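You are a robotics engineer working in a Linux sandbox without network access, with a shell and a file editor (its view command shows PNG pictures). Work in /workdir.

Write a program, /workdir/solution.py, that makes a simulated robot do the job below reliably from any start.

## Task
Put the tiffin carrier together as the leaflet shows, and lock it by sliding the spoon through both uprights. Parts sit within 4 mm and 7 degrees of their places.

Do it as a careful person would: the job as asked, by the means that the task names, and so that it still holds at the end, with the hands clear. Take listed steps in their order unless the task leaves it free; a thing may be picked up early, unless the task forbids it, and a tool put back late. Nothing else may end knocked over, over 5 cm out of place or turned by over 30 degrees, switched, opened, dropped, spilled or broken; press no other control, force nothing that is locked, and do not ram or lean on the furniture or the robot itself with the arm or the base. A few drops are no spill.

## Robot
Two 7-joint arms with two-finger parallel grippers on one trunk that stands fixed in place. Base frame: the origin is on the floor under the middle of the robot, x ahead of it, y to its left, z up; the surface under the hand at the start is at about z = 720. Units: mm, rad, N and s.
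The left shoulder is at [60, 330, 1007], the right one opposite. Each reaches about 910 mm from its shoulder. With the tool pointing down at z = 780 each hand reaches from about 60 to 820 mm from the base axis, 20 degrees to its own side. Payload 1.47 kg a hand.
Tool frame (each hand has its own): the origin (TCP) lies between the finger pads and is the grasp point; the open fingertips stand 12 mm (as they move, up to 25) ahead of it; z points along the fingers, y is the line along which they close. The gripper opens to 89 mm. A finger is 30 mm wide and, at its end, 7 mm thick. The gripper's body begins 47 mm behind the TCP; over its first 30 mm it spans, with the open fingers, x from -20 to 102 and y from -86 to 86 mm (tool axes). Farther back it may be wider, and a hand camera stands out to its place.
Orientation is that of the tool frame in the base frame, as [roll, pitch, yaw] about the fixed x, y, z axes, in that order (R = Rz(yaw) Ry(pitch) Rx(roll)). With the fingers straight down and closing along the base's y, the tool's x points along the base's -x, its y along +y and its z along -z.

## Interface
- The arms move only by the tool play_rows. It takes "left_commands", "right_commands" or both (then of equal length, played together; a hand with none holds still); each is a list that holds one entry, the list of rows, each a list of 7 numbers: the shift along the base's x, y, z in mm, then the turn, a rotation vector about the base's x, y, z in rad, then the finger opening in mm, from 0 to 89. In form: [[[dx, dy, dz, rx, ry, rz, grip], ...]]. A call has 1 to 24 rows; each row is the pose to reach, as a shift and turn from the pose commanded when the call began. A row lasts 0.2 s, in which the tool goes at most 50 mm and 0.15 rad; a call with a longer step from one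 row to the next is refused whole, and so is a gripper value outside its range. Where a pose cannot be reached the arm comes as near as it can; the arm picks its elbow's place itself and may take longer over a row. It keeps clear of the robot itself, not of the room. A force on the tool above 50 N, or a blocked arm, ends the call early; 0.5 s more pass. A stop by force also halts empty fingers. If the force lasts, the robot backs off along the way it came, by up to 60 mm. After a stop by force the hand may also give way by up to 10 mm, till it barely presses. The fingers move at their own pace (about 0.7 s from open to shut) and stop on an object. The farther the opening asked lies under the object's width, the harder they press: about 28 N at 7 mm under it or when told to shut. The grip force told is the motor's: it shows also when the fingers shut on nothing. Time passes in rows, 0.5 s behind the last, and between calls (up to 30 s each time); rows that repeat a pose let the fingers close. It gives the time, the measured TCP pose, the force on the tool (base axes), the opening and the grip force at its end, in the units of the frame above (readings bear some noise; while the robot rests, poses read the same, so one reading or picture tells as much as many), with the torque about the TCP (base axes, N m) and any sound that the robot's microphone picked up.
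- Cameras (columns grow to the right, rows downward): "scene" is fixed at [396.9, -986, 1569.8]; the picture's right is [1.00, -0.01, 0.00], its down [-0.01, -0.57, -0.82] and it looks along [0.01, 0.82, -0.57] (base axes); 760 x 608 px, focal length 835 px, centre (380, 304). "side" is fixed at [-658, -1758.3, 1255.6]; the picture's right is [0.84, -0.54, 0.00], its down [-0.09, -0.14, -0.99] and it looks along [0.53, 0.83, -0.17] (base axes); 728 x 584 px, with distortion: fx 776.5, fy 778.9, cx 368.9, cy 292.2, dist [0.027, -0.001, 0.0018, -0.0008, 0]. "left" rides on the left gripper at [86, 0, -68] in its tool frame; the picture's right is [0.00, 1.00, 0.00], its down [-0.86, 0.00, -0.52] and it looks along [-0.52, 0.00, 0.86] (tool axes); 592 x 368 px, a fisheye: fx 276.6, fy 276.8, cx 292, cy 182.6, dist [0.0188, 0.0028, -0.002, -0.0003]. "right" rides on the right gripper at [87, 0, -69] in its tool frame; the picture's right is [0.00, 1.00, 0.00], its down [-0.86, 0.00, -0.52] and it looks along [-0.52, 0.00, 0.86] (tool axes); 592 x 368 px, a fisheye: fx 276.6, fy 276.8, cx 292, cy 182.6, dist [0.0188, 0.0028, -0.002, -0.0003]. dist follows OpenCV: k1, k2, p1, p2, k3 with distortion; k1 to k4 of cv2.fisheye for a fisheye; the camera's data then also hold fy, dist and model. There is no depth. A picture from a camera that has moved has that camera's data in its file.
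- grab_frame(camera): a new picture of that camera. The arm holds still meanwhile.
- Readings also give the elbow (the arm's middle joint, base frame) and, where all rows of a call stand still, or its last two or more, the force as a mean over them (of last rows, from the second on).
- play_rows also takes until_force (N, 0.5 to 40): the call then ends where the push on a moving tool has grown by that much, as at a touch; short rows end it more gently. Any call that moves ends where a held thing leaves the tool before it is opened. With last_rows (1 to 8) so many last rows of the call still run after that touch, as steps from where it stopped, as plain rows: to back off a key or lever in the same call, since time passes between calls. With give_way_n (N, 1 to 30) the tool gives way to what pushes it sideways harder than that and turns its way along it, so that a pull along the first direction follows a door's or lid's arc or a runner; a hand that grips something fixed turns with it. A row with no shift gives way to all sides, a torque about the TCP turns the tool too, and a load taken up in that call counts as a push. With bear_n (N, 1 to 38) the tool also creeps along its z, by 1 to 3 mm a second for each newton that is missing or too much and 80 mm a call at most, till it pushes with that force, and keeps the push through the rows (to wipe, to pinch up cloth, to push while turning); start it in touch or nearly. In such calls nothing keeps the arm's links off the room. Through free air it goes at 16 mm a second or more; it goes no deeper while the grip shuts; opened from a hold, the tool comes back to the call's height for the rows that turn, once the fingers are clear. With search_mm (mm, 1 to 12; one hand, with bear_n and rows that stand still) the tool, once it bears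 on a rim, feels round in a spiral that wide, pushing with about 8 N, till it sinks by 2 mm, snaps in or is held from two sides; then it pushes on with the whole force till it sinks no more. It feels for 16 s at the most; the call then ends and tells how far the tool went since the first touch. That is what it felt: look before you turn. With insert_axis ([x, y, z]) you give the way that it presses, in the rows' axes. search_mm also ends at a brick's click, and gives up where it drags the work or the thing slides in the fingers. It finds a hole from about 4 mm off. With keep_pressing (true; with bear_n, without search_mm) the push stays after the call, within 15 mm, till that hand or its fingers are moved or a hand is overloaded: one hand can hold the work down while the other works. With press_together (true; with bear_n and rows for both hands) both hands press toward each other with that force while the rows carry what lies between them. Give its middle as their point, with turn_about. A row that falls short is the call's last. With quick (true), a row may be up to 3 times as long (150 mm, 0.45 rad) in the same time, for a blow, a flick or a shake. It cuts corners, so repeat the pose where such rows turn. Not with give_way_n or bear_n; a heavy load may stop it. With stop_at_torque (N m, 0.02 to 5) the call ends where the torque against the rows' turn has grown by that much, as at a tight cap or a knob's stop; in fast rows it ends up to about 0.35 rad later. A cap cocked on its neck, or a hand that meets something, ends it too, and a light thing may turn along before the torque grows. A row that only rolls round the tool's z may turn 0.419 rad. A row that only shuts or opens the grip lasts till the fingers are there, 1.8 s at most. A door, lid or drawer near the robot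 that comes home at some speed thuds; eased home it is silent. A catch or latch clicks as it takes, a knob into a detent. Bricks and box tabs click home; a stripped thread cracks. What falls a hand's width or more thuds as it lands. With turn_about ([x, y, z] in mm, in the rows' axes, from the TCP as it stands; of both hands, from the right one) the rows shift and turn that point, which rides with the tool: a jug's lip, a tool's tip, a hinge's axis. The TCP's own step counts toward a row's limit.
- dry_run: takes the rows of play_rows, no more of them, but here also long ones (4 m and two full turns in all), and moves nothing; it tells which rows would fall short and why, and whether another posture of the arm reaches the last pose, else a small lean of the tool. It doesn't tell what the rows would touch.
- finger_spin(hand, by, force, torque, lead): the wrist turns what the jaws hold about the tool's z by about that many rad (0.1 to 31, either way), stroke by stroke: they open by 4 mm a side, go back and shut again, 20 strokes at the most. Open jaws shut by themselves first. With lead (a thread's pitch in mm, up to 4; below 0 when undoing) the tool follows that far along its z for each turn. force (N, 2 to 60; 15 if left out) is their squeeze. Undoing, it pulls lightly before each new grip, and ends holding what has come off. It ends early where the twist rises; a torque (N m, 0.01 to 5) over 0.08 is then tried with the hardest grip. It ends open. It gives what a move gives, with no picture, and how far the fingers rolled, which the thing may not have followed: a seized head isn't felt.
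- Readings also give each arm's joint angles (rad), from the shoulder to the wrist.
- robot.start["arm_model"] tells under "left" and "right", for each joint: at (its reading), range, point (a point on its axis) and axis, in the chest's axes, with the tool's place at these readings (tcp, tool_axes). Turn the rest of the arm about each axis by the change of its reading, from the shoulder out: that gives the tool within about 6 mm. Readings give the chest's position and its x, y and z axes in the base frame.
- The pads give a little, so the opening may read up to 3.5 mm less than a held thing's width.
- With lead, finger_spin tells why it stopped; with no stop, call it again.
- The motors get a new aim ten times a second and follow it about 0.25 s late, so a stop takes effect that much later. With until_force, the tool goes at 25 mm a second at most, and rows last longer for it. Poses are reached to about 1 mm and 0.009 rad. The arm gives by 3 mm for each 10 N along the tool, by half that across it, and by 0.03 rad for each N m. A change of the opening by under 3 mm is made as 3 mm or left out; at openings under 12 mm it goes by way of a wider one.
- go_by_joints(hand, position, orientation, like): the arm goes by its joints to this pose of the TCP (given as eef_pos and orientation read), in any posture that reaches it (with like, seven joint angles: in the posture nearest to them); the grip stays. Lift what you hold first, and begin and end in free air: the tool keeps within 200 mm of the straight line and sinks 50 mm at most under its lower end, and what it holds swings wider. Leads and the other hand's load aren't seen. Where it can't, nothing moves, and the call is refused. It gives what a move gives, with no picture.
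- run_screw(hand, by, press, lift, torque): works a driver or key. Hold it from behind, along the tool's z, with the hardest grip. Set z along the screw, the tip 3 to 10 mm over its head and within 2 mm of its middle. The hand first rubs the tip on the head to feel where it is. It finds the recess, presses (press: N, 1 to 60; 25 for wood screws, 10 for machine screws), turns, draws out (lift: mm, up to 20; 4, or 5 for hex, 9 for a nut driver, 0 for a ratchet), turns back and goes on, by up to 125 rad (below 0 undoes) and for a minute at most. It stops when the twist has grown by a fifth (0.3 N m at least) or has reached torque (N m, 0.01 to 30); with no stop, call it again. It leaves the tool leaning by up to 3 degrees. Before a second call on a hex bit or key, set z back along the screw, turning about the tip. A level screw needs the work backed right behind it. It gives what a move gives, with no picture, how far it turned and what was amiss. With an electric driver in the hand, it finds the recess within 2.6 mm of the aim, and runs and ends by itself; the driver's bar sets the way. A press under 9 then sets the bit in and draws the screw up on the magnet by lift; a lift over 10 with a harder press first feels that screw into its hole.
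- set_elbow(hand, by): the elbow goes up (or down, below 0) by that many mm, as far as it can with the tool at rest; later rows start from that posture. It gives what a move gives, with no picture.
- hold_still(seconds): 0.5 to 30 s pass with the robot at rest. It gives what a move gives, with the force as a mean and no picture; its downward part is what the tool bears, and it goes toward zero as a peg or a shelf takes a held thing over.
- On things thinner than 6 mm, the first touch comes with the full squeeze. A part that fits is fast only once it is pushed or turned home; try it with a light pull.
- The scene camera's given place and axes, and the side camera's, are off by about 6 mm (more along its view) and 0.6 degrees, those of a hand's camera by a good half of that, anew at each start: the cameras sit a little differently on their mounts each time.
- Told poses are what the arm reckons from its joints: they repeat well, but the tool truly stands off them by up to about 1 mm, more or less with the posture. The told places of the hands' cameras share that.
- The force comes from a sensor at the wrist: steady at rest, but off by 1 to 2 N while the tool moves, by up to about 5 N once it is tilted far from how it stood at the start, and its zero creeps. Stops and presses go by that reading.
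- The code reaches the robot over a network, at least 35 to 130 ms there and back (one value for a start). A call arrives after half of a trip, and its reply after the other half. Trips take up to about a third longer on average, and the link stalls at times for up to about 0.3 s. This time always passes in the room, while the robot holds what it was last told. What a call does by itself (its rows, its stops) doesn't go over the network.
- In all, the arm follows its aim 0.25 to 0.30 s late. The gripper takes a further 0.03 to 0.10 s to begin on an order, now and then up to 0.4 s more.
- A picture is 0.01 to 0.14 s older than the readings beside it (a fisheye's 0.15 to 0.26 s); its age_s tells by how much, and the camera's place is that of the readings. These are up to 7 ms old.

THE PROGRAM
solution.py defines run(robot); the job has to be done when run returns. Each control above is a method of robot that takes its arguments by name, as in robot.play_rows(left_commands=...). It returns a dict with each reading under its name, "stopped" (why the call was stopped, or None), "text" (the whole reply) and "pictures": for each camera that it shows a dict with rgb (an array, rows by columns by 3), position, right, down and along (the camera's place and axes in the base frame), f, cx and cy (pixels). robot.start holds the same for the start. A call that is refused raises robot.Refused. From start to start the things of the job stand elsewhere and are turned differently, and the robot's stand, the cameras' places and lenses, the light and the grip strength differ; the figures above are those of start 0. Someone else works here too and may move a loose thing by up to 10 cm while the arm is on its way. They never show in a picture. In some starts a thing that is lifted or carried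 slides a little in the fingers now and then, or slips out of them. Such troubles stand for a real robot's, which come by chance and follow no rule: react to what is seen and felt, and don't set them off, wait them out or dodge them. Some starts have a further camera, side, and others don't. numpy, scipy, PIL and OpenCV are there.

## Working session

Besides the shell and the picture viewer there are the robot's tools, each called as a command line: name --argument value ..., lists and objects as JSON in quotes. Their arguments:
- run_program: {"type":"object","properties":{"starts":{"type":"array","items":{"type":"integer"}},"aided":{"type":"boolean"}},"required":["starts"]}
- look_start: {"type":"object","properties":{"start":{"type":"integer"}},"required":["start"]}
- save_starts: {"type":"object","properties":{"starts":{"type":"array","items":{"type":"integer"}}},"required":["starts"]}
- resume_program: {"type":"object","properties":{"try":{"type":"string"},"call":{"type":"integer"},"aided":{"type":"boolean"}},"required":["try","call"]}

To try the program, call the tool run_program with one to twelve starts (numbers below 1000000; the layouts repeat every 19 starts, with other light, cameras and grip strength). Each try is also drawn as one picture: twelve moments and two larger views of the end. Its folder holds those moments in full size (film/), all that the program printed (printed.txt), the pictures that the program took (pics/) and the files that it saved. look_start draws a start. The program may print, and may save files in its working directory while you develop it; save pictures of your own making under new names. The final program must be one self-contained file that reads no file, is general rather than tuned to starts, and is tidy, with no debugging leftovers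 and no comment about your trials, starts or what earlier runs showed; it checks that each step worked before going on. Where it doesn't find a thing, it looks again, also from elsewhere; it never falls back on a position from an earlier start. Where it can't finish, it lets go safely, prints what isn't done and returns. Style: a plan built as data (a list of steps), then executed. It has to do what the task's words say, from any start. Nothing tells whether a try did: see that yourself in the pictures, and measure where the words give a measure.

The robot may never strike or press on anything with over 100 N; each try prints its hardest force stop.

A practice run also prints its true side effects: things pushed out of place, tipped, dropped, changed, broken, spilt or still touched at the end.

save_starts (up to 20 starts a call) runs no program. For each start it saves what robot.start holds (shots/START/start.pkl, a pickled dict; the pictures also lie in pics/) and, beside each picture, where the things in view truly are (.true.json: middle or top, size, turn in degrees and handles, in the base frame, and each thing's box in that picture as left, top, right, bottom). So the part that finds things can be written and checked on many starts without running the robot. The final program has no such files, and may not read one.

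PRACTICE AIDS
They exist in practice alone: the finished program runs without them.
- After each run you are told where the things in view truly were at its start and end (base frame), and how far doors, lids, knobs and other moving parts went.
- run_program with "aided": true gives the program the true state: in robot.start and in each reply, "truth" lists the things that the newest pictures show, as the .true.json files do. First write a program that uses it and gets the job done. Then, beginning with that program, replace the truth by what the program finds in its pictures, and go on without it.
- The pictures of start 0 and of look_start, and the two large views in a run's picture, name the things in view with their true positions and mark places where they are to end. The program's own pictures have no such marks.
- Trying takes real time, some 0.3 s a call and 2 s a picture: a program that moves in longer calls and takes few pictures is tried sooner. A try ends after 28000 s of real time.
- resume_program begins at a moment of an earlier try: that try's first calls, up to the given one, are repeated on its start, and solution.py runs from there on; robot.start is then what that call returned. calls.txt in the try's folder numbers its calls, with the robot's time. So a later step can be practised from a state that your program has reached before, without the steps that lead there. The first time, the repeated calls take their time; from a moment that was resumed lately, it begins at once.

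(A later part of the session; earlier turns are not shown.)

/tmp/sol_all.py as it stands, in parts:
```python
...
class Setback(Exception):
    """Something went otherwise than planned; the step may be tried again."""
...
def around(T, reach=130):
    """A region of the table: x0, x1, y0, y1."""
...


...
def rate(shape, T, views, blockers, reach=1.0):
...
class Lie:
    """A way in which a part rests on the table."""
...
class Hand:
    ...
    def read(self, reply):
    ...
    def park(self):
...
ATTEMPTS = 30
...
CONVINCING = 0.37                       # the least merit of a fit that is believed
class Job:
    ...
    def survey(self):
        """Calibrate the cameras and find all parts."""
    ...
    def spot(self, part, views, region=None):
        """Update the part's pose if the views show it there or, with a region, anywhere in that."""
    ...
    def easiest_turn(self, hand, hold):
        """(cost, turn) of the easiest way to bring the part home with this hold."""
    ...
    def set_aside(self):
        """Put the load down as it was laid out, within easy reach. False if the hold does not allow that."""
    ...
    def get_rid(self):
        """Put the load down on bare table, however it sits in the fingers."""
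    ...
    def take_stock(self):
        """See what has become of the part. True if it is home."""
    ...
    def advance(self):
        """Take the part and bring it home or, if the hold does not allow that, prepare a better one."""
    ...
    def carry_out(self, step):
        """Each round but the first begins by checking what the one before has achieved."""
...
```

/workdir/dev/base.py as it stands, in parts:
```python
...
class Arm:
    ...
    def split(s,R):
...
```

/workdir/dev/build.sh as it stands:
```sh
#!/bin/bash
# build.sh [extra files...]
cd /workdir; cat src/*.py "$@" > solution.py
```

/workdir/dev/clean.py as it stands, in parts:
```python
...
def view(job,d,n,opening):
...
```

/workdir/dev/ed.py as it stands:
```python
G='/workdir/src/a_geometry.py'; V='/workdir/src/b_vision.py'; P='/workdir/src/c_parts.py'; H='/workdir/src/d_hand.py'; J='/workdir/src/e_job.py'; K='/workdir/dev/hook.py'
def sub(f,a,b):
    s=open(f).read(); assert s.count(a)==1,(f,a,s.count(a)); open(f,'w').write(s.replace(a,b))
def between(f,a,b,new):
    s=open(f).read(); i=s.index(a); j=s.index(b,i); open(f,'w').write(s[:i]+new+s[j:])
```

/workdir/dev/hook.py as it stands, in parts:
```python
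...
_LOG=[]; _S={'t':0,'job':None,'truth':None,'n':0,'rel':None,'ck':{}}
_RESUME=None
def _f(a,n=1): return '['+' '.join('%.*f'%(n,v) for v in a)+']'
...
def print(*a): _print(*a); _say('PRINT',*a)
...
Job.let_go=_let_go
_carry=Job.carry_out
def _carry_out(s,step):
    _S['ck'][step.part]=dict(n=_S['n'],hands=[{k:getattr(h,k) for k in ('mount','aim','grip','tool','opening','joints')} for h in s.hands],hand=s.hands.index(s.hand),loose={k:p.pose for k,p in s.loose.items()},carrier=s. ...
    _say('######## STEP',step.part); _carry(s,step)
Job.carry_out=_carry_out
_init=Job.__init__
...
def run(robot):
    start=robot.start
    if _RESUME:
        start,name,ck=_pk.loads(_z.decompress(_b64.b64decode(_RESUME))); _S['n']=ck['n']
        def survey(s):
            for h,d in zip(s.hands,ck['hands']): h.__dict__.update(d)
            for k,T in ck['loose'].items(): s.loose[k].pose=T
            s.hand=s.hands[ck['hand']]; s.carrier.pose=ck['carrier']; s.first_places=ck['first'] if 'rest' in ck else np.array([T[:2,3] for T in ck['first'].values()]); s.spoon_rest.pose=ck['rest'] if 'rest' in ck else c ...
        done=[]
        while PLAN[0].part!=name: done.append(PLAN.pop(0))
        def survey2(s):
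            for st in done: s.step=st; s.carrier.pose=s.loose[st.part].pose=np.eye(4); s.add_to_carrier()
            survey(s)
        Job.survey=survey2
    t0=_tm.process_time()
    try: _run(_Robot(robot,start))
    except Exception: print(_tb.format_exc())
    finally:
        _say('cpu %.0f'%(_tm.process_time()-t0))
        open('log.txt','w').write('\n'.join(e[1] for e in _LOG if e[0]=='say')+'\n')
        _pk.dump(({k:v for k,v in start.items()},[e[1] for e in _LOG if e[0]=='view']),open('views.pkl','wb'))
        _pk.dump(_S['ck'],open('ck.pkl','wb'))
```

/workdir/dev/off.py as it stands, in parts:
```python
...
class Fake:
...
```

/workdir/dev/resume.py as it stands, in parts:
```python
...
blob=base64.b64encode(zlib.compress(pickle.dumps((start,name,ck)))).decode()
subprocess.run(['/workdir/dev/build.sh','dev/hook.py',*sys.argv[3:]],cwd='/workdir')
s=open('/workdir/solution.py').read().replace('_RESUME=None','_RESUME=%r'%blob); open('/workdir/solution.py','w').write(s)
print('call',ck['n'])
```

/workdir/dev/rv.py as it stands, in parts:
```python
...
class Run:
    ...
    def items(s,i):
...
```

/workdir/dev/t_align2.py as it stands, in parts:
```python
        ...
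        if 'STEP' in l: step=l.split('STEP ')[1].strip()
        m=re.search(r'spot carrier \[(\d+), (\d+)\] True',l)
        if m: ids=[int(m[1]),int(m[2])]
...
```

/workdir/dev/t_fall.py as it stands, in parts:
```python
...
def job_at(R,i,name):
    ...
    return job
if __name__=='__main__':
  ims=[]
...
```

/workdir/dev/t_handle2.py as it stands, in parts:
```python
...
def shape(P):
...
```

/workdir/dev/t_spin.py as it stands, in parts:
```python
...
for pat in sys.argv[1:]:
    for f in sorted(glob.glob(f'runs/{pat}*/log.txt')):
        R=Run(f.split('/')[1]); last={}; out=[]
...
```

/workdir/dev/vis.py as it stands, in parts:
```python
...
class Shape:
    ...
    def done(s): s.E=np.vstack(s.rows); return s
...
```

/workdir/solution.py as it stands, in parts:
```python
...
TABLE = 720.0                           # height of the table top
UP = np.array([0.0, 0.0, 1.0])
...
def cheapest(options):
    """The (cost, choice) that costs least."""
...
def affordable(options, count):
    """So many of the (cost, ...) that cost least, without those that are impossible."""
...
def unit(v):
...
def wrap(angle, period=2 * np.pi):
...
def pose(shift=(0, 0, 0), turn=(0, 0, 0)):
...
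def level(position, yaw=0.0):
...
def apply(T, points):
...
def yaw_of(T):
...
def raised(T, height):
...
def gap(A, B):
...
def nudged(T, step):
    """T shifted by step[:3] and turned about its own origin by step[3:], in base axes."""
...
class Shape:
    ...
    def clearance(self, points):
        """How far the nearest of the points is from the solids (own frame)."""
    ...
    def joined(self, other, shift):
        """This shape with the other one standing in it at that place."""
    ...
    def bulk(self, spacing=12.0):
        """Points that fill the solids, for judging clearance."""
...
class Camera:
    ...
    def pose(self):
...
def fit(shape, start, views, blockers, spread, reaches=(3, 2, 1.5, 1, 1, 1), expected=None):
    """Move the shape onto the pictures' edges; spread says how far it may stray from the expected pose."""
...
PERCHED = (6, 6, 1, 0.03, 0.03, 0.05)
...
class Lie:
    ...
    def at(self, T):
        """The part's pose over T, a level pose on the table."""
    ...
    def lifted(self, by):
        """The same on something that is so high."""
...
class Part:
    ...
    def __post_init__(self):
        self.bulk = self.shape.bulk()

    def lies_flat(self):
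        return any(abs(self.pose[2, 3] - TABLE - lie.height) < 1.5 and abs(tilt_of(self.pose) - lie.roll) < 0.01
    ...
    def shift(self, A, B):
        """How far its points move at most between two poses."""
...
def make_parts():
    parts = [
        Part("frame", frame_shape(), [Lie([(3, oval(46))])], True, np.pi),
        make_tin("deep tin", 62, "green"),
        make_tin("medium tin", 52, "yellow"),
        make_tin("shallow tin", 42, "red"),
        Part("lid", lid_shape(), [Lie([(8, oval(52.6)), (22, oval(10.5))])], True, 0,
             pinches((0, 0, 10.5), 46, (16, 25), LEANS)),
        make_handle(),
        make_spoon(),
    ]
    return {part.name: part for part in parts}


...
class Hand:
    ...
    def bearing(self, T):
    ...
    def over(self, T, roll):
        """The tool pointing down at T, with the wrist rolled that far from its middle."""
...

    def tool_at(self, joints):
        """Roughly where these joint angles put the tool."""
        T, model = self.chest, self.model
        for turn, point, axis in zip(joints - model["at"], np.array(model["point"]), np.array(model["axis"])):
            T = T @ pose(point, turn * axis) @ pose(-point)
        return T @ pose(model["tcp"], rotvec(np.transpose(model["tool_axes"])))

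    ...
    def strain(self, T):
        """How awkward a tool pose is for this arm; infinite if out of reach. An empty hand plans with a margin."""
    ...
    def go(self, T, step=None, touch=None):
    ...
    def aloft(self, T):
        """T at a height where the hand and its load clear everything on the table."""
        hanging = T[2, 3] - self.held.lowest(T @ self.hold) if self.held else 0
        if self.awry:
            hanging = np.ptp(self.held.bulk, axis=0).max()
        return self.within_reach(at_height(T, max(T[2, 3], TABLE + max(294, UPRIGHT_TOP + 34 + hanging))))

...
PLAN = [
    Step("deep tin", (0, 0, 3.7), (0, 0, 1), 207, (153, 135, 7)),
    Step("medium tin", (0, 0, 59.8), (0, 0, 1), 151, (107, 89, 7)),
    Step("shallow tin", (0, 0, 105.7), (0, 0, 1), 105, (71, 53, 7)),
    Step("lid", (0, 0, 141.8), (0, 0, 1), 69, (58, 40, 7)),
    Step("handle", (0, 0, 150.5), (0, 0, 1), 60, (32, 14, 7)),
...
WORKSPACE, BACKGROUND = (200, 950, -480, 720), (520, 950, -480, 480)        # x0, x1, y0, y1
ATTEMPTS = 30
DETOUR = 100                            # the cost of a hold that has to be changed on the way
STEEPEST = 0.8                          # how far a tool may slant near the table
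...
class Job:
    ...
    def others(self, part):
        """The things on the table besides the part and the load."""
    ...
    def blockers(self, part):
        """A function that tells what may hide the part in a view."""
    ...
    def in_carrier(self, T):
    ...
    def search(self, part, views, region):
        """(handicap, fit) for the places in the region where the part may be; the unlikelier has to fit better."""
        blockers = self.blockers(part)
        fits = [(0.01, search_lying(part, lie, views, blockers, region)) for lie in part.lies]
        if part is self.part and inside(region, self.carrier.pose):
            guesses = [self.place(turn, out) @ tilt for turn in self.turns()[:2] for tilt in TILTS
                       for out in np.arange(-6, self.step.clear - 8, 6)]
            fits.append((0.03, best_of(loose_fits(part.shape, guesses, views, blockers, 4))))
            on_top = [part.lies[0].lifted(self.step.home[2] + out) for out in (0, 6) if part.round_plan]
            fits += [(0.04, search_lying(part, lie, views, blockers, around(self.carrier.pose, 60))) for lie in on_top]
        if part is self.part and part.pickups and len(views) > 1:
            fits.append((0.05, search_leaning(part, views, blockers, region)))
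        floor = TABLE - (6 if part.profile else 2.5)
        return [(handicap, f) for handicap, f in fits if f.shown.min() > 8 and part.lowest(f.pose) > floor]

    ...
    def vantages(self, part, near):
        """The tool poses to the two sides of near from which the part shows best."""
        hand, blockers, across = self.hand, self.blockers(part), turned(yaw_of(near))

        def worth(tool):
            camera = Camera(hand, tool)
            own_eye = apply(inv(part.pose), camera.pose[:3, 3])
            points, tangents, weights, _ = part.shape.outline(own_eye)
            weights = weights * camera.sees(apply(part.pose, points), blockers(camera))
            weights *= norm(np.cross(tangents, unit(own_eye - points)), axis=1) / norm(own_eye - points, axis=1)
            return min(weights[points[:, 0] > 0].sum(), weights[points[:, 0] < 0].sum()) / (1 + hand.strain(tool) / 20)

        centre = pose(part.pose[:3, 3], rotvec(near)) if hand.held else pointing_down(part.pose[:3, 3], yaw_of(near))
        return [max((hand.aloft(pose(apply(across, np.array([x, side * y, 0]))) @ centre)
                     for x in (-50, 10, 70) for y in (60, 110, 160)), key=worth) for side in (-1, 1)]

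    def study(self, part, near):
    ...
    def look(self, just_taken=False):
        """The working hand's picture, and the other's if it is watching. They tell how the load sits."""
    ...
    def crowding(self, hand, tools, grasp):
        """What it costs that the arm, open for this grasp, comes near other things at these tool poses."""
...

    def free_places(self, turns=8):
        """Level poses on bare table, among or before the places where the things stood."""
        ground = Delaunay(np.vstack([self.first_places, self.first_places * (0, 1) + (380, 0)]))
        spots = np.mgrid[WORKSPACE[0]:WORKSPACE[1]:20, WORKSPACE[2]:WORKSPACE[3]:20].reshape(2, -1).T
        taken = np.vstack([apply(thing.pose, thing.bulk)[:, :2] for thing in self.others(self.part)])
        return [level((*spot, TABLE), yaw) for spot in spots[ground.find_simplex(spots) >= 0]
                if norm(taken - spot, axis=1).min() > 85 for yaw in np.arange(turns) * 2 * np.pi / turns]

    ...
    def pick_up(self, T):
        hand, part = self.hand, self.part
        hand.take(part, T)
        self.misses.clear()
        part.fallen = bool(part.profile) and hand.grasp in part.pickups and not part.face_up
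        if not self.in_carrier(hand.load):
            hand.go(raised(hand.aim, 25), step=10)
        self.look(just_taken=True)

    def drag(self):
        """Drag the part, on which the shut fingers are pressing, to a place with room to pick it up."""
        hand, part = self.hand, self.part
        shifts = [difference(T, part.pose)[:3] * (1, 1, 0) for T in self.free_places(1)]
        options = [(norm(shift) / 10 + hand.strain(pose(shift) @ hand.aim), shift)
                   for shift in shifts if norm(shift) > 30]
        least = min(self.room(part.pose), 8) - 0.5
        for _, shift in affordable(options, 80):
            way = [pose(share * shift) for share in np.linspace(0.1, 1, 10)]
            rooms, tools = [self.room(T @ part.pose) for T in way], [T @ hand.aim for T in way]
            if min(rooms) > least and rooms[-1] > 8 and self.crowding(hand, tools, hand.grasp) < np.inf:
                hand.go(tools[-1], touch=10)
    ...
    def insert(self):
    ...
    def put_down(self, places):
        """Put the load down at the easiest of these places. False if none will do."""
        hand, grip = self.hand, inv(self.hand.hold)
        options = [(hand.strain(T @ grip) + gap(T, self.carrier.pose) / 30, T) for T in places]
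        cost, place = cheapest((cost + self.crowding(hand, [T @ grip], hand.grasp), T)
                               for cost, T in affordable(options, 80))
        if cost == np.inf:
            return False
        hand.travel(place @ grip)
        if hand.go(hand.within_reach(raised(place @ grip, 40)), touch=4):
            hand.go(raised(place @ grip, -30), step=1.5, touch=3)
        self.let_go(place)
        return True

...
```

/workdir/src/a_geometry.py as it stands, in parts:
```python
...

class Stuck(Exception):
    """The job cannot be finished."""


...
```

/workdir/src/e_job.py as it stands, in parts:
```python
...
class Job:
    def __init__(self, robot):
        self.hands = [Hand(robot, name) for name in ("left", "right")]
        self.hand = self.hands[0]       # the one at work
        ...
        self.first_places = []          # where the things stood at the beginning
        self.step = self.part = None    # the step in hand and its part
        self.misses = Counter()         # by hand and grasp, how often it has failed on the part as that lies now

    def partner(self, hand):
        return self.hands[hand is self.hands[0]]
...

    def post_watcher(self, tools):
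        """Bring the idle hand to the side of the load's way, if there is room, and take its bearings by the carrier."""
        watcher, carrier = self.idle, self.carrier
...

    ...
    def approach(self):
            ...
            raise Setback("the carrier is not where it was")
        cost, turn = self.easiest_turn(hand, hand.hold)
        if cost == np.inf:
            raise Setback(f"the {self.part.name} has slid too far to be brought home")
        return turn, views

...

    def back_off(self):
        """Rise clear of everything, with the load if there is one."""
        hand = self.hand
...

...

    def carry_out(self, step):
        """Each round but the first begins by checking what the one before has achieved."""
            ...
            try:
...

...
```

```bash
cd /workdir && cp solution.py /workdir/dev/solution_027.py && PYTHONPATH=dev:$PYTHONPATH python - <<'EOF'
from ed import *
# 1. vantages keep the wrist on one side of its stop
sub(H,'''    def tool_at(self, joints):
''','''    def short_of_stop(self, T, start):
        """T, turned if need be so that the wrist can get there from start without rolling right round."""
        roll = wrap(yaw_of(start) - self.bearing(start)) + self.bearing(start) - self.bearing(T)
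        return nudged(T, np.r_[np.zeros(5), np.clip(roll, -3, 3) - roll])

    def tool_at(self, joints):
''')
sub(J,'''        return [max((hand.aloft(pose(apply(across, np.array([x, side * y, 0]))) @ centre)
                     for x in (-50, 10, 70) for y in (60, 110, 160)), key=worth) for side in (-1, 1)]
''','''        return [max((hand.aloft(hand.short_of_stop(pose(apply(across, np.array([x, side * y, 0]))) @ centre, near))
                     for x in (-50, 10, 70) for y in (60, 110, 160)), key=worth) for side in (-1, 1)]
''')
# 2. roomy places
sub(J,'''    def free_places(self, turns=8):
''','''    def floor_plan(self):
        """Points of the table that the other things stand on."""
        return np.vstack([apply(thing.pose, thing.bulk)[:, :2] for thing in self.others(self.part)])

    def free_places(self, turns=8):
''')
sub(J,'''        taken = np.vstack([apply(thing.pose, thing.bulk)[:, :2] for thing in self.others(self.part)])
        return [level''','''        taken = self.floor_plan()
        return [level''')
sub(J,'''        """Put the load down at the easiest of these places. False if none will do."""
        hand, grip = self.hand, inv(self.hand.hold)
        options = [(hand.strain(T @ grip) + gap(T, self.carrier.pose) / 30, T) for T in places]
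        cost, place = cheapest((cost + self.crowding(hand, [T @ grip], hand.grasp), T)
                               for cost, T in affordable(options, 80))
''','''        """Put the load down at one of these places, with room round it and near both hands. False if none will do."""
        hand, idle, grip, taken = self.hand, self.idle, inv(self.hand.hold), self.floor_plan()

        def drawback(T):
            room = min(norm(taken - T[:2, 3], axis=1).min(), T[0, 3] - WORKSPACE[0], self.part.length)
            return hand.strain(T @ grip) + min(idle.strain(idle.over(raised(T, 30), 0)), 15) - room / 10

        cost, place = cheapest((cost + self.crowding(hand, [T @ grip], hand.grasp), T)
                               for cost, T in affordable([(drawback(T), T) for T in places], 80))
''')
sub(P,'''        self.bulk = self.shape.bulk()
''','''        self.bulk = self.shape.bulk()
        self.length = np.ptp(self.bulk, axis=0).max()
''')
sub(H,'''            hanging = np.ptp(self.held.bulk, axis=0).max()
''','''            hanging = self.held.length
''')
# 3. lift clear
sub(J,'''        if not self.in_carrier(hand.load):
            hand.go(raised(hand.aim, 25), step=10)
        self.look(just_taken=True)
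''','''        if not self.in_carrier(hand.load):
            self.draw_clear()
            hand.go(raised(hand.aim, 25), step=10)
        self.look(just_taken=True)

    def draw_clear(self):
        """Draw a load that is beside the carrier away from it, so that it catches nothing on its way up."""
        hand, carrier = self.hand, self.carrier
        load = inv(carrier.pose) @ hand.load
        points, away = apply(load, self.part.bulk), unit(load[:3, 3] * (1, 1, 0))
        way_up = np.vstack([points + height * UP for height in range(10, 230, 6)])
        distance = next((d for d in range(0, 60, 10) if carrier.shape.clearance(way_up + d * away) > 6), 0)
        if distance:
            hand.go(pose(carrier.pose[:3, :3] @ (distance * away + 3 * UP)) @ hand.aim, touch=4)
''')
# 4. on top
sub(J,'''            on_top = [part.lies[0].lifted(self.step.home[2] + out) for out in (0, 6) if part.round_plan]
''','''            on_top = [part.lies[0].lifted(self.step.home[2] + out - part.lies[0].height) for out in (0, 6)]
''')
sub(J,'ATTEMPTS = 30\n','ATTEMPTS = 50                           # for each step\n')
EOF
cat > dev/t_top.py <<'EOF'
# fit of the carrier's top part in the approach views
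import sys,re; sys.path.insert(0,'/workdir/dev')
from t_fall import *
def top_fit(job,views):
    k=[s.part for s in PLAN].index(job.step.part); st=PLAN[k-1]; parts=make_parts(); top=parts[st.part]; below=parts['frame'].shape
    for s in PLAN[:k-1]: below=below.joined(parts[s.part].shape,np.array(s.home,float))
    T=job.carrier.pose@pose(st.home); b=job.blockers(job.carrier)
    f=fit(top.shape,T,views,lambda v:b(v)+[(below,job.carrier.pose)],PERCHED)
    return f.merit,top.shift(T,f.pose),*f.shown,*(f.confirmed/(f.shown+3))
if __name__=='__main__':
  res={}
  for pat in sys.argv[1:]:
    for f in sorted(glob.glob(f'runs/{pat}*/log.txt')):
        step=None; R=None; prev=''
        for l in open(f):
            if 'STEP' in l: step=l.split('STEP ')[1].strip()
            m=re.search(r'spot carrier \[(\d+), (\d+)\] True',l)
            if m and 'spot carrier [%s] '%m[2] in prev and step!='deep tin':
                ids=[int(m[1]),int(m[2])]; R=R or Run(f.split('/')[1])
                job=job_at(R,min(ids[1]+1,len(R.rec)-1),step); R.parts[step]=job.part; views=[R.view(i) for i in ids]; job.hand=views[0].hand
                res.setdefault(step,[]).append((*top_fit(job,views),int(f.split('start')[1][:3])))
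            prev=l
  for k,a in res.items():
    a=np.array(a); print(k,len(a),'median',np.median(a,0)); print(np.array2string(np.vstack([a[a[:,0].argsort()][:4],a[a[:,1].argsort()][-3:]]),precision=2,suppress_small=True))
EOF
python dev/t_top.py 016 020 021 022 026
```

```text
medium tin 54 median [  0.59   1.55 205.38  82.54   0.63   0.53 135.5 ]
[[  0.48   1.88 181.28  79.97   0.55   0.4  103.  ]
 [  0.48   0.97 202.09  83.65   0.5    0.44 152.  ]
 [  0.49   3.14 206.67  85.93   0.56   0.41 101.  ]
 [  0.51   2.36 207.53  82.48   0.49   0.5  101.  ]
 [  0.53   2.85 211.5   68.46   0.58   0.47 158.  ]
 [  0.52   2.89 207.06  78.33   0.65   0.42 129.  ]
 [  0.49   3.14 206.67  85.93   0.56   0.41 101.  ]]
shallow tin 53 median [  0.6    1.99 229.71  82.99   0.65   0.56 135.  ]
[[  0.44   2.04 201.89  77.79   0.6    0.33 103.  ]
 [  0.47   1.99 195.37  62.11   0.57   0.38 160.  ]
 [  0.51   2.4  219.16  84.36   0.58   0.45 152.  ]
 [  0.52   2.25 233.18  77.84   0.58   0.45 144.  ]
 [  0.62   2.92 224.28  88.1    0.62   0.6  137.  ]
 [  0.56   3.7  234.74  67.76   0.65   0.48 112.  ]
 [  0.58   4.28 215.98  79.08   0.63   0.51 101.  ]]
lid 53 median [  0.6    1.77 241.63  86.87   0.63   0.55 135.  ]
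[[  0.49   3.75 237.95  79.96   0.55   0.43 130.  ]
 [  0.5    1.93 247.51  86.87   0.57   0.42 144.  ]
 [  0.5    2.77 253.92  93.53   0.57   0.43 115.  ]
 [  0.54   1.86 233.13  64.24   0.61   0.46 103.  ]
 [  0.6    3.57 237.09  90.81   0.62   0.57 137.  ]
 [  0.49   3.75 237.95  79.96   0.55   0.43 130.  ]
 [  0.61   5.05 267.84  86.75   0.63   0.57 140.  ]]
handle 51 median [  0.8    1.95 141.23  47.14   0.79   0.77 134.  ]
[[  0.65   2.29 139.79  46.72   0.65   0.63 101.  ]
 [  0.71   2.41 141.23  47.19   0.7    0.68 130.  ]
 [  0.73   1.16 143.06  47.83   0.73   0.69 161.  ]
 [  0.73   3.93 150.47  46.07   0.72   0.7  115.  ]
 [  0.79   3.58 142.39  47.48   0.8    0.76 134.  ]
 [  0.81   3.68 142.41  47.61   0.8    0.78 124.  ]
 [  0.73   3.93 150.47  46.07   0.72   0.7  115.  ]]
spoon 55 median [  0.62   1.33 519.43 118.89   0.66   0.58 134.  ]
[[  0.53   1.08 369.43 108.44   0.55   0.5  103.  ]
 [  0.54   1.23 381.24 103.54   0.56   0.5  160.  ]
 [  0.55   0.98 521.82  96.84   0.6    0.49 144.  ]
 [  0.55   0.78 511.86 136.31   0.59   0.5  132.  ]
 [  0.7    2.28 514.58 126.07   0.74   0.65 123.  ]
 [  0.6    2.3  462.73 129.95   0.64   0.56 136.  ]
 [  0.65   2.74 535.22 116.76   0.7    0.59 115.  ]]
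```

save_starts --starts '[172]'

```text
shots/172: start.pkl, pics/000_scene.true.json, pics/000_right.true.json, pics/000_left.true.json, pics/000_side.true.json
```

```bash
cd /workdir && PYTHONPATH=dev:$PYTHONPATH python - <<'EOF'
from ed import *
sub(G,'''class Stuck(Exception):
''','''class Undone(Setback):
    """The part of the step before has left its place."""


class Stuck(Exception):
''')
sub(J,'''        self.step = self.part = None    # the step in hand and its part
''','''        self.step = self.part = None    # the step in hand and its part
        self.done = []                  # for each step done, its part and the carrier as that was before
        self.attempts = Counter()       # by part
''')
sub(J,'''    def post_watcher(self, tools):
''','''    def check_top(self, views):
        """If the carrier's top part has left its place, put the load away and take up that part's step again."""
        (top, below), carrier, blockers = self.done[-1], self.carrier, self.blockers(self.carrier)
        top.pose = carrier.pose @ pose(PLAN[len(self.done) - 1].home)
        now = fit(top.shape, top.pose, views, lambda view: blockers(view) + [(below.shape, carrier.pose)], PERCHED)
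        if now.merit < CONVINCING or top.shift(top.pose, now.pose) > 8:
            self.put_away()
            self.done.pop()
            self.loose[top.name], self.carrier, self.seat = top, replace(below, pose=carrier.pose), np.zeros(3)
            raise Setback(f"the {top.name} is no longer in place")

    def post_watcher(self, tools):
''')
sub(G,'''class Undone(Setback):
    """The part of the step before has left its place."""


''','')
sub(J,'''        cost, turn = self.easiest_turn(hand, hand.hold)
        if cost == np.inf:
            raise Setback(f"the {self.part.name} has slid''','''        if self.done:
            self.check_top(views)
        cost, turn = self.easiest_turn(hand, hand.hold)
        if cost == np.inf:
            raise Setback(f"the {self.part.name} has slid''')
sub(J,'''    def back_off(self):
''','''    def put_away(self):
        if self.hand.held and (self.hand.awry or not self.set_aside()):
            self.get_rid()

    def back_off(self):
''')
s=open(J).read(); i=s.index('    def carry_out(self, step):')
s=s[:i]+'''    def attempt(self, step):
        """Each attempt at a step but the first begins by checking what the one before has achieved."""
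        self.step, self.part = step, self.loose[step.part]
        self.attempts[step.part] += 1
        try:
            if self.attempts[step.part] > 1 and self.take_stock():
                self.add_to_carrier()
                print(f"The {step.part} is in place.")
            elif self.attempts[step.part] > ATTEMPTS:
                raise Stuck(f"the {step.part} would not go home")
            else:
                self.advance()
        except Setback as setback:
            print(f"Setback: {setback}.")

    def add_to_carrier(self):
        part, carrier, height = self.loose.pop(self.step.part), self.carrier, self.step.home[2]
        self.done.append((part, carrier))
        if self.step.seated:
            self.seat = 0.7 * np.clip(apply(inv(carrier.pose), part.pose[:3, 3]), -2.3, 2.3) * (1, 1, 0)
            rim = [Lie(part.lies[0].lifted(height).plan[:1])]
            self.carrier = replace(carrier, shape=carrier.shape.joined(part.shape, self.seat + height * UP),
                                   lies=rim if part.round_plan else carrier.lies)

    def leave(self):
        """Put down what is still held and clear the hands."""
        self.hand = max(self.hands, key=lambda hand: (bool(hand.held), hand is self.hand))
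        self.back_off()
        self.put_away()
        self.hand.park()


def run(robot):
    job = Job(robot)
    try:
        job.survey()
        while len(job.done) < len(PLAN):
            job.attempt(PLAN[len(job.done)])
    except (Stuck, Setback, robot.Refused) as reason:
        print(f"Stopping: {reason}. Not done: {', '.join(step.part for step in PLAN[len(job.done):])}.")
    for _ in range(3):
        try:
            return job.leave()
        except (Stuck, Setback, robot.Refused) as reason:
            print(f"The hands are not clear: {reason}.")
'''
s=s.replace('''        self.attempts[step.part] += 1
        try:
''','''        self.attempts[step.part] += 1
        if self.attempts[step.part] > ATTEMPTS:
            raise Stuck(f"the {step.part} would not go home")
        try:
''').replace('''            elif self.attempts[step.part] > ATTEMPTS:
                raise Stuck(f"the {step.part} would not go home")
''','')
open(J,'w').write(s)
sub(K,'''_carry=Job.carry_out
def _carry_out(s,step):
    _S['ck']''','''_carry=Job.attempt
def _carry_out(s,step):
    if s.step is step and s.attempts[step.part]: return _carry(s,step)
    _S['ck']''')
sub(K,'Job.carry_out=_carry_out','Job.attempt=_carry_out')
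sub(K,'''        done=[]
        while PLAN[0].part!=name: done.append(PLAN.pop(0))
''','''        done=PLAN[:[st.part for st in PLAN].index(name)]
''')
sub(K,'''            survey(s)
''','''            survey(s); s.leaflet.pose=ck.get('leaflet')
            if ck.get('fallen'): s.loose[name].fallen=True; s.attempts[name]=1; s.step=None
''')
sub(K,"seat=s.seat)","seat=s.seat,leaflet=s.leaflet.pose)")
EOF
cat >> dev/clean.py <<'EOF'
def surveyed(d):
    """The job after the survey, from a clean run's pictures."""
    start=pickle.load(open(f'/workdir/shots/{d.split("start")[1]}/start.pkl','rb')); job=Job(Fake(start))
    names=sorted(f.split('/')[-1][:-4] for f in glob.glob(f'/workdir/runs/{d}/pics/0*.png') if '/000_' not in f)[:6]
    views={h:[view(job,d,n,88.9) for n in names if h.name in n] for h in job.hands}
    job.tour=lambda *a:views; job.survey(); return job,start
def skip_to(job,step):
    for st in PLAN:
        job.step=st; job.part=job.loose[st.part]
        if st.part==step: break
        job.part.pose=job.carrier.pose; job.add_to_carrier()
EOF
cat > dev/t_172.py <<'EOF'
import sys; sys.path.insert(0,'/workdir/dev')
from clean import *
from t_top import top_fit
d='027_start172'; job,start=surveyed(d); skip_to(job,'spoon'); print(job.carrier.pose[:3,3],job.leaflet.pose[:3,3])
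pickle.dump(dict(mounts=[h.mount for h in job.hands],carrier=job.carrier.pose,first=job.first_places,rest=job.spoon_rest.pose,leaflet=job.leaflet.pose),open('/tmp/s172.pkl','wb'))
for a,b in (('394_left','399_left'),('541_left','546_left'),('569_left','573_left'),('1312_left','1316_left')):
    views=[view(job,d,n,26.4) for n in (a,b)]
    print(a,job.spot(job.carrier,views[-1:],around(job.carrier.pose)),job.spot(job.carrier,views),job.carrier.pose[:3,3],np.degrees(yaw_of(job.carrier.pose)),'%.2f'%rate(job.carrier.shape,job.carrier.pose,views,job.blockers(job.carrier)).merit,np.array(top_fit(job,views)))
EOF
python dev/t_172.py
```

```text
[500.26 102.79 720.  ] [ 709.02 -210.89  720.  ]
394_left True True [501.48 102.93 720.01] 149.180931939883 0.56 [  0.62   0.96 511.9  133.37   0.69   0.56]
541_left True True [500.45 102.85 720.01] 149.0649959463799 0.38 [  0.21   2.53 513.66 133.5    0.19   0.23]
569_left True True [500.76 103.06 720.02] 149.12371911182063 0.38 [  0.19   2.86 520.51 132.34   0.18   0.19]
1312_left False False [500.76 103.06 720.02] 149.12371911182063 0.26 [  0.18   2.86 504.66 132.42   0.16   0.2 ]
```

```bash
cd /workdir && PYTHONPATH=dev:$PYTHONPATH python - <<'EOF'
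from ed import *
sub(K,'''            for h,d in zip(s.hands,ck['hands']): h.__dict__.update(d)
''','''            for h,d in zip(s.hands,ck['hands']):
                h.__dict__.update(d)
                if 'aim' not in d: h.read(robot.start); h.aim,h.grip=h.tool,h.opening
''')
EOF
cat > dev/resume_clean.py <<'EOF'
# usage: resume_clean.py RUN STEP CALL x y [extra]: builds a debug solution that resumes a clean run with that part fallen near x y
import sys,zlib,base64,subprocess; sys.path.insert(0,'/workdir/dev')
from clean import *
d,name,n=sys.argv[1],sys.argv[2],int(sys.argv[3]); job,start=surveyed(d)
start=dict(start); start['pictures']={k:{**p,'rgb':np.zeros_like(p['rgb'])} for k,p in start['pictures'].items() if k in('left','right')}
loose={k:p.pose for k,p in job.loose.items() if k in [s.part for s in PLAN][[s.part for s in PLAN].index(name):]}
loose[name]=job.loose[name].lies[0].at(level((float(sys.argv[4]),float(sys.argv[5]),TABLE)))
ck=dict(n=n,hands=[dict(mount=h.mount) for h in job.hands],hand=0,loose=loose,carrier=job.carrier.pose,first=job.first_places,rest=job.spoon_rest.pose,leaflet=job.leaflet.pose,fallen=True)
subprocess.run(['/workdir/dev/build.sh','dev/hook.py',*sys.argv[6:]],cwd='/workdir')
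s=open('/workdir/solution.py').read().replace('_RESUME=None','_RESUME=%r'%base64.b64encode(zlib.compress(pickle.dumps((start,name,ck)))).decode()); open('/workdir/solution.py','w').write(s)
EOF
python dev/resume_clean.py 027_start172 spoon 550 590 150 && python -c "import ast;ast.parse(open('solution.py').read())"
```

```text
(no output)
```

resume_program --try "027_start172" --call 550 --aided true

```text
start 172: the program ran to its end; ended at 3035 s after 569 calls; force stops 0; side effects: tiffin spoon on the floor; picture: runs/029_start172/film.png
truly, at the start (base frame, mm): tiffin frame middle [501.0, 103.0, 819.0], turned 149.0 degrees; deep tiffin tin middle [478.0, 272.0, 751.0], turned 75.0 degrees; medium tiffin tin middle [521.0, -256.0, 746.0], turned 128.0 degrees; shallow tiffin tin middle [479.0, 504.0, 741.0], turned 176.0 degrees; tiffin lid middle [421.0, -49.0, 733.0], turned 89.0 degrees; tiffin handle middle [574.0, -63.0, 756.0], turned -156.0 degrees; tiffin spoon middle [630.0, 251.0, 744.0], turned -90.0 degrees
truly, at the end (base frame, mm): tiffin frame middle [501.0, 103.0, 819.0], turned 149.0 degrees; deep tiffin tin middle [501.0, 103.0, 755.0], turned -31.0 degrees; medium tiffin tin middle [501.0, 102.0, 806.0], turned 149.0 degrees; shallow tiffin tin middle [500.0, 102.0, 847.0], turned 149.0 degrees; tiffin lid middle [499.0, 101.0, 875.0], turned 86.0 degrees; tiffin handle middle [490.0, 90.0, 907.0], turned -46.0 degrees; tiffin spoon middle [385.0, 5.0, 2.0], turned -133.0 degrees
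Setback: something is in the left hand's way.
Setback: something is in the left hand's way.
Setback: something is in the right hand's way.
Setback: the spoon has left the fingers.
Setback: the carrier is not where it was.
Setback: the carrier is not where it was.
Setback: the carrier is not where it was.
Setback: the carrier is not where it was.
Setback: the spoon has turned over in the fingers.
Setback: the carrier is not where it was.
Setback: the carrier is not where it was.
Setback: the carrier is not where it was.
Setback: the carrier is not where it was.
Setback: the carrier is not where it was.
Setback: the carrier is not where it was.
Setback: the spoon has turned over in the fingers.
Setback: the spoon has left the fingers.
Stopping: the spoon cannot be found. Not done: spoon.
```

```bash
cd /workdir && ls && ls runs | tail -20 && wc -l src/*.py
```

```text
__pycache__
dev
pics
runs
shots
solution.py
src
start0
026_start157
026_start158
026_start159
026_start160
026_start161
026_start162
026_start163
027_start164
027_start165
027_start166
027_start167
027_start168
027_start169
027_start170
027_start171
027_start172
027_start173
027_start174
027_start175
029_start172
  440 src/a_geometry.py
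  274 src/b_vision.py
  199 src/c_parts.py
  238 src/d_hand.py
  731 src/e_job.py
 1882 total
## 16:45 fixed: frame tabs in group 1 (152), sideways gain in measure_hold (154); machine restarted
## run 027 = clean build, unaided 164-175 (backup /tmp/src_027)
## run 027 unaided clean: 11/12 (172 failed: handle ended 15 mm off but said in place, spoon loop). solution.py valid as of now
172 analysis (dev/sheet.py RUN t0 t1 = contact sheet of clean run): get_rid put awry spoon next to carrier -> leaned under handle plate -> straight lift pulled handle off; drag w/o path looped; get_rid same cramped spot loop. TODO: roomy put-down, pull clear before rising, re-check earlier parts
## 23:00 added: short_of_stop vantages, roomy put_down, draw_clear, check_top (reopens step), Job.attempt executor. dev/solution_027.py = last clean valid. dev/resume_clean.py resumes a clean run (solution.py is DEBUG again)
```

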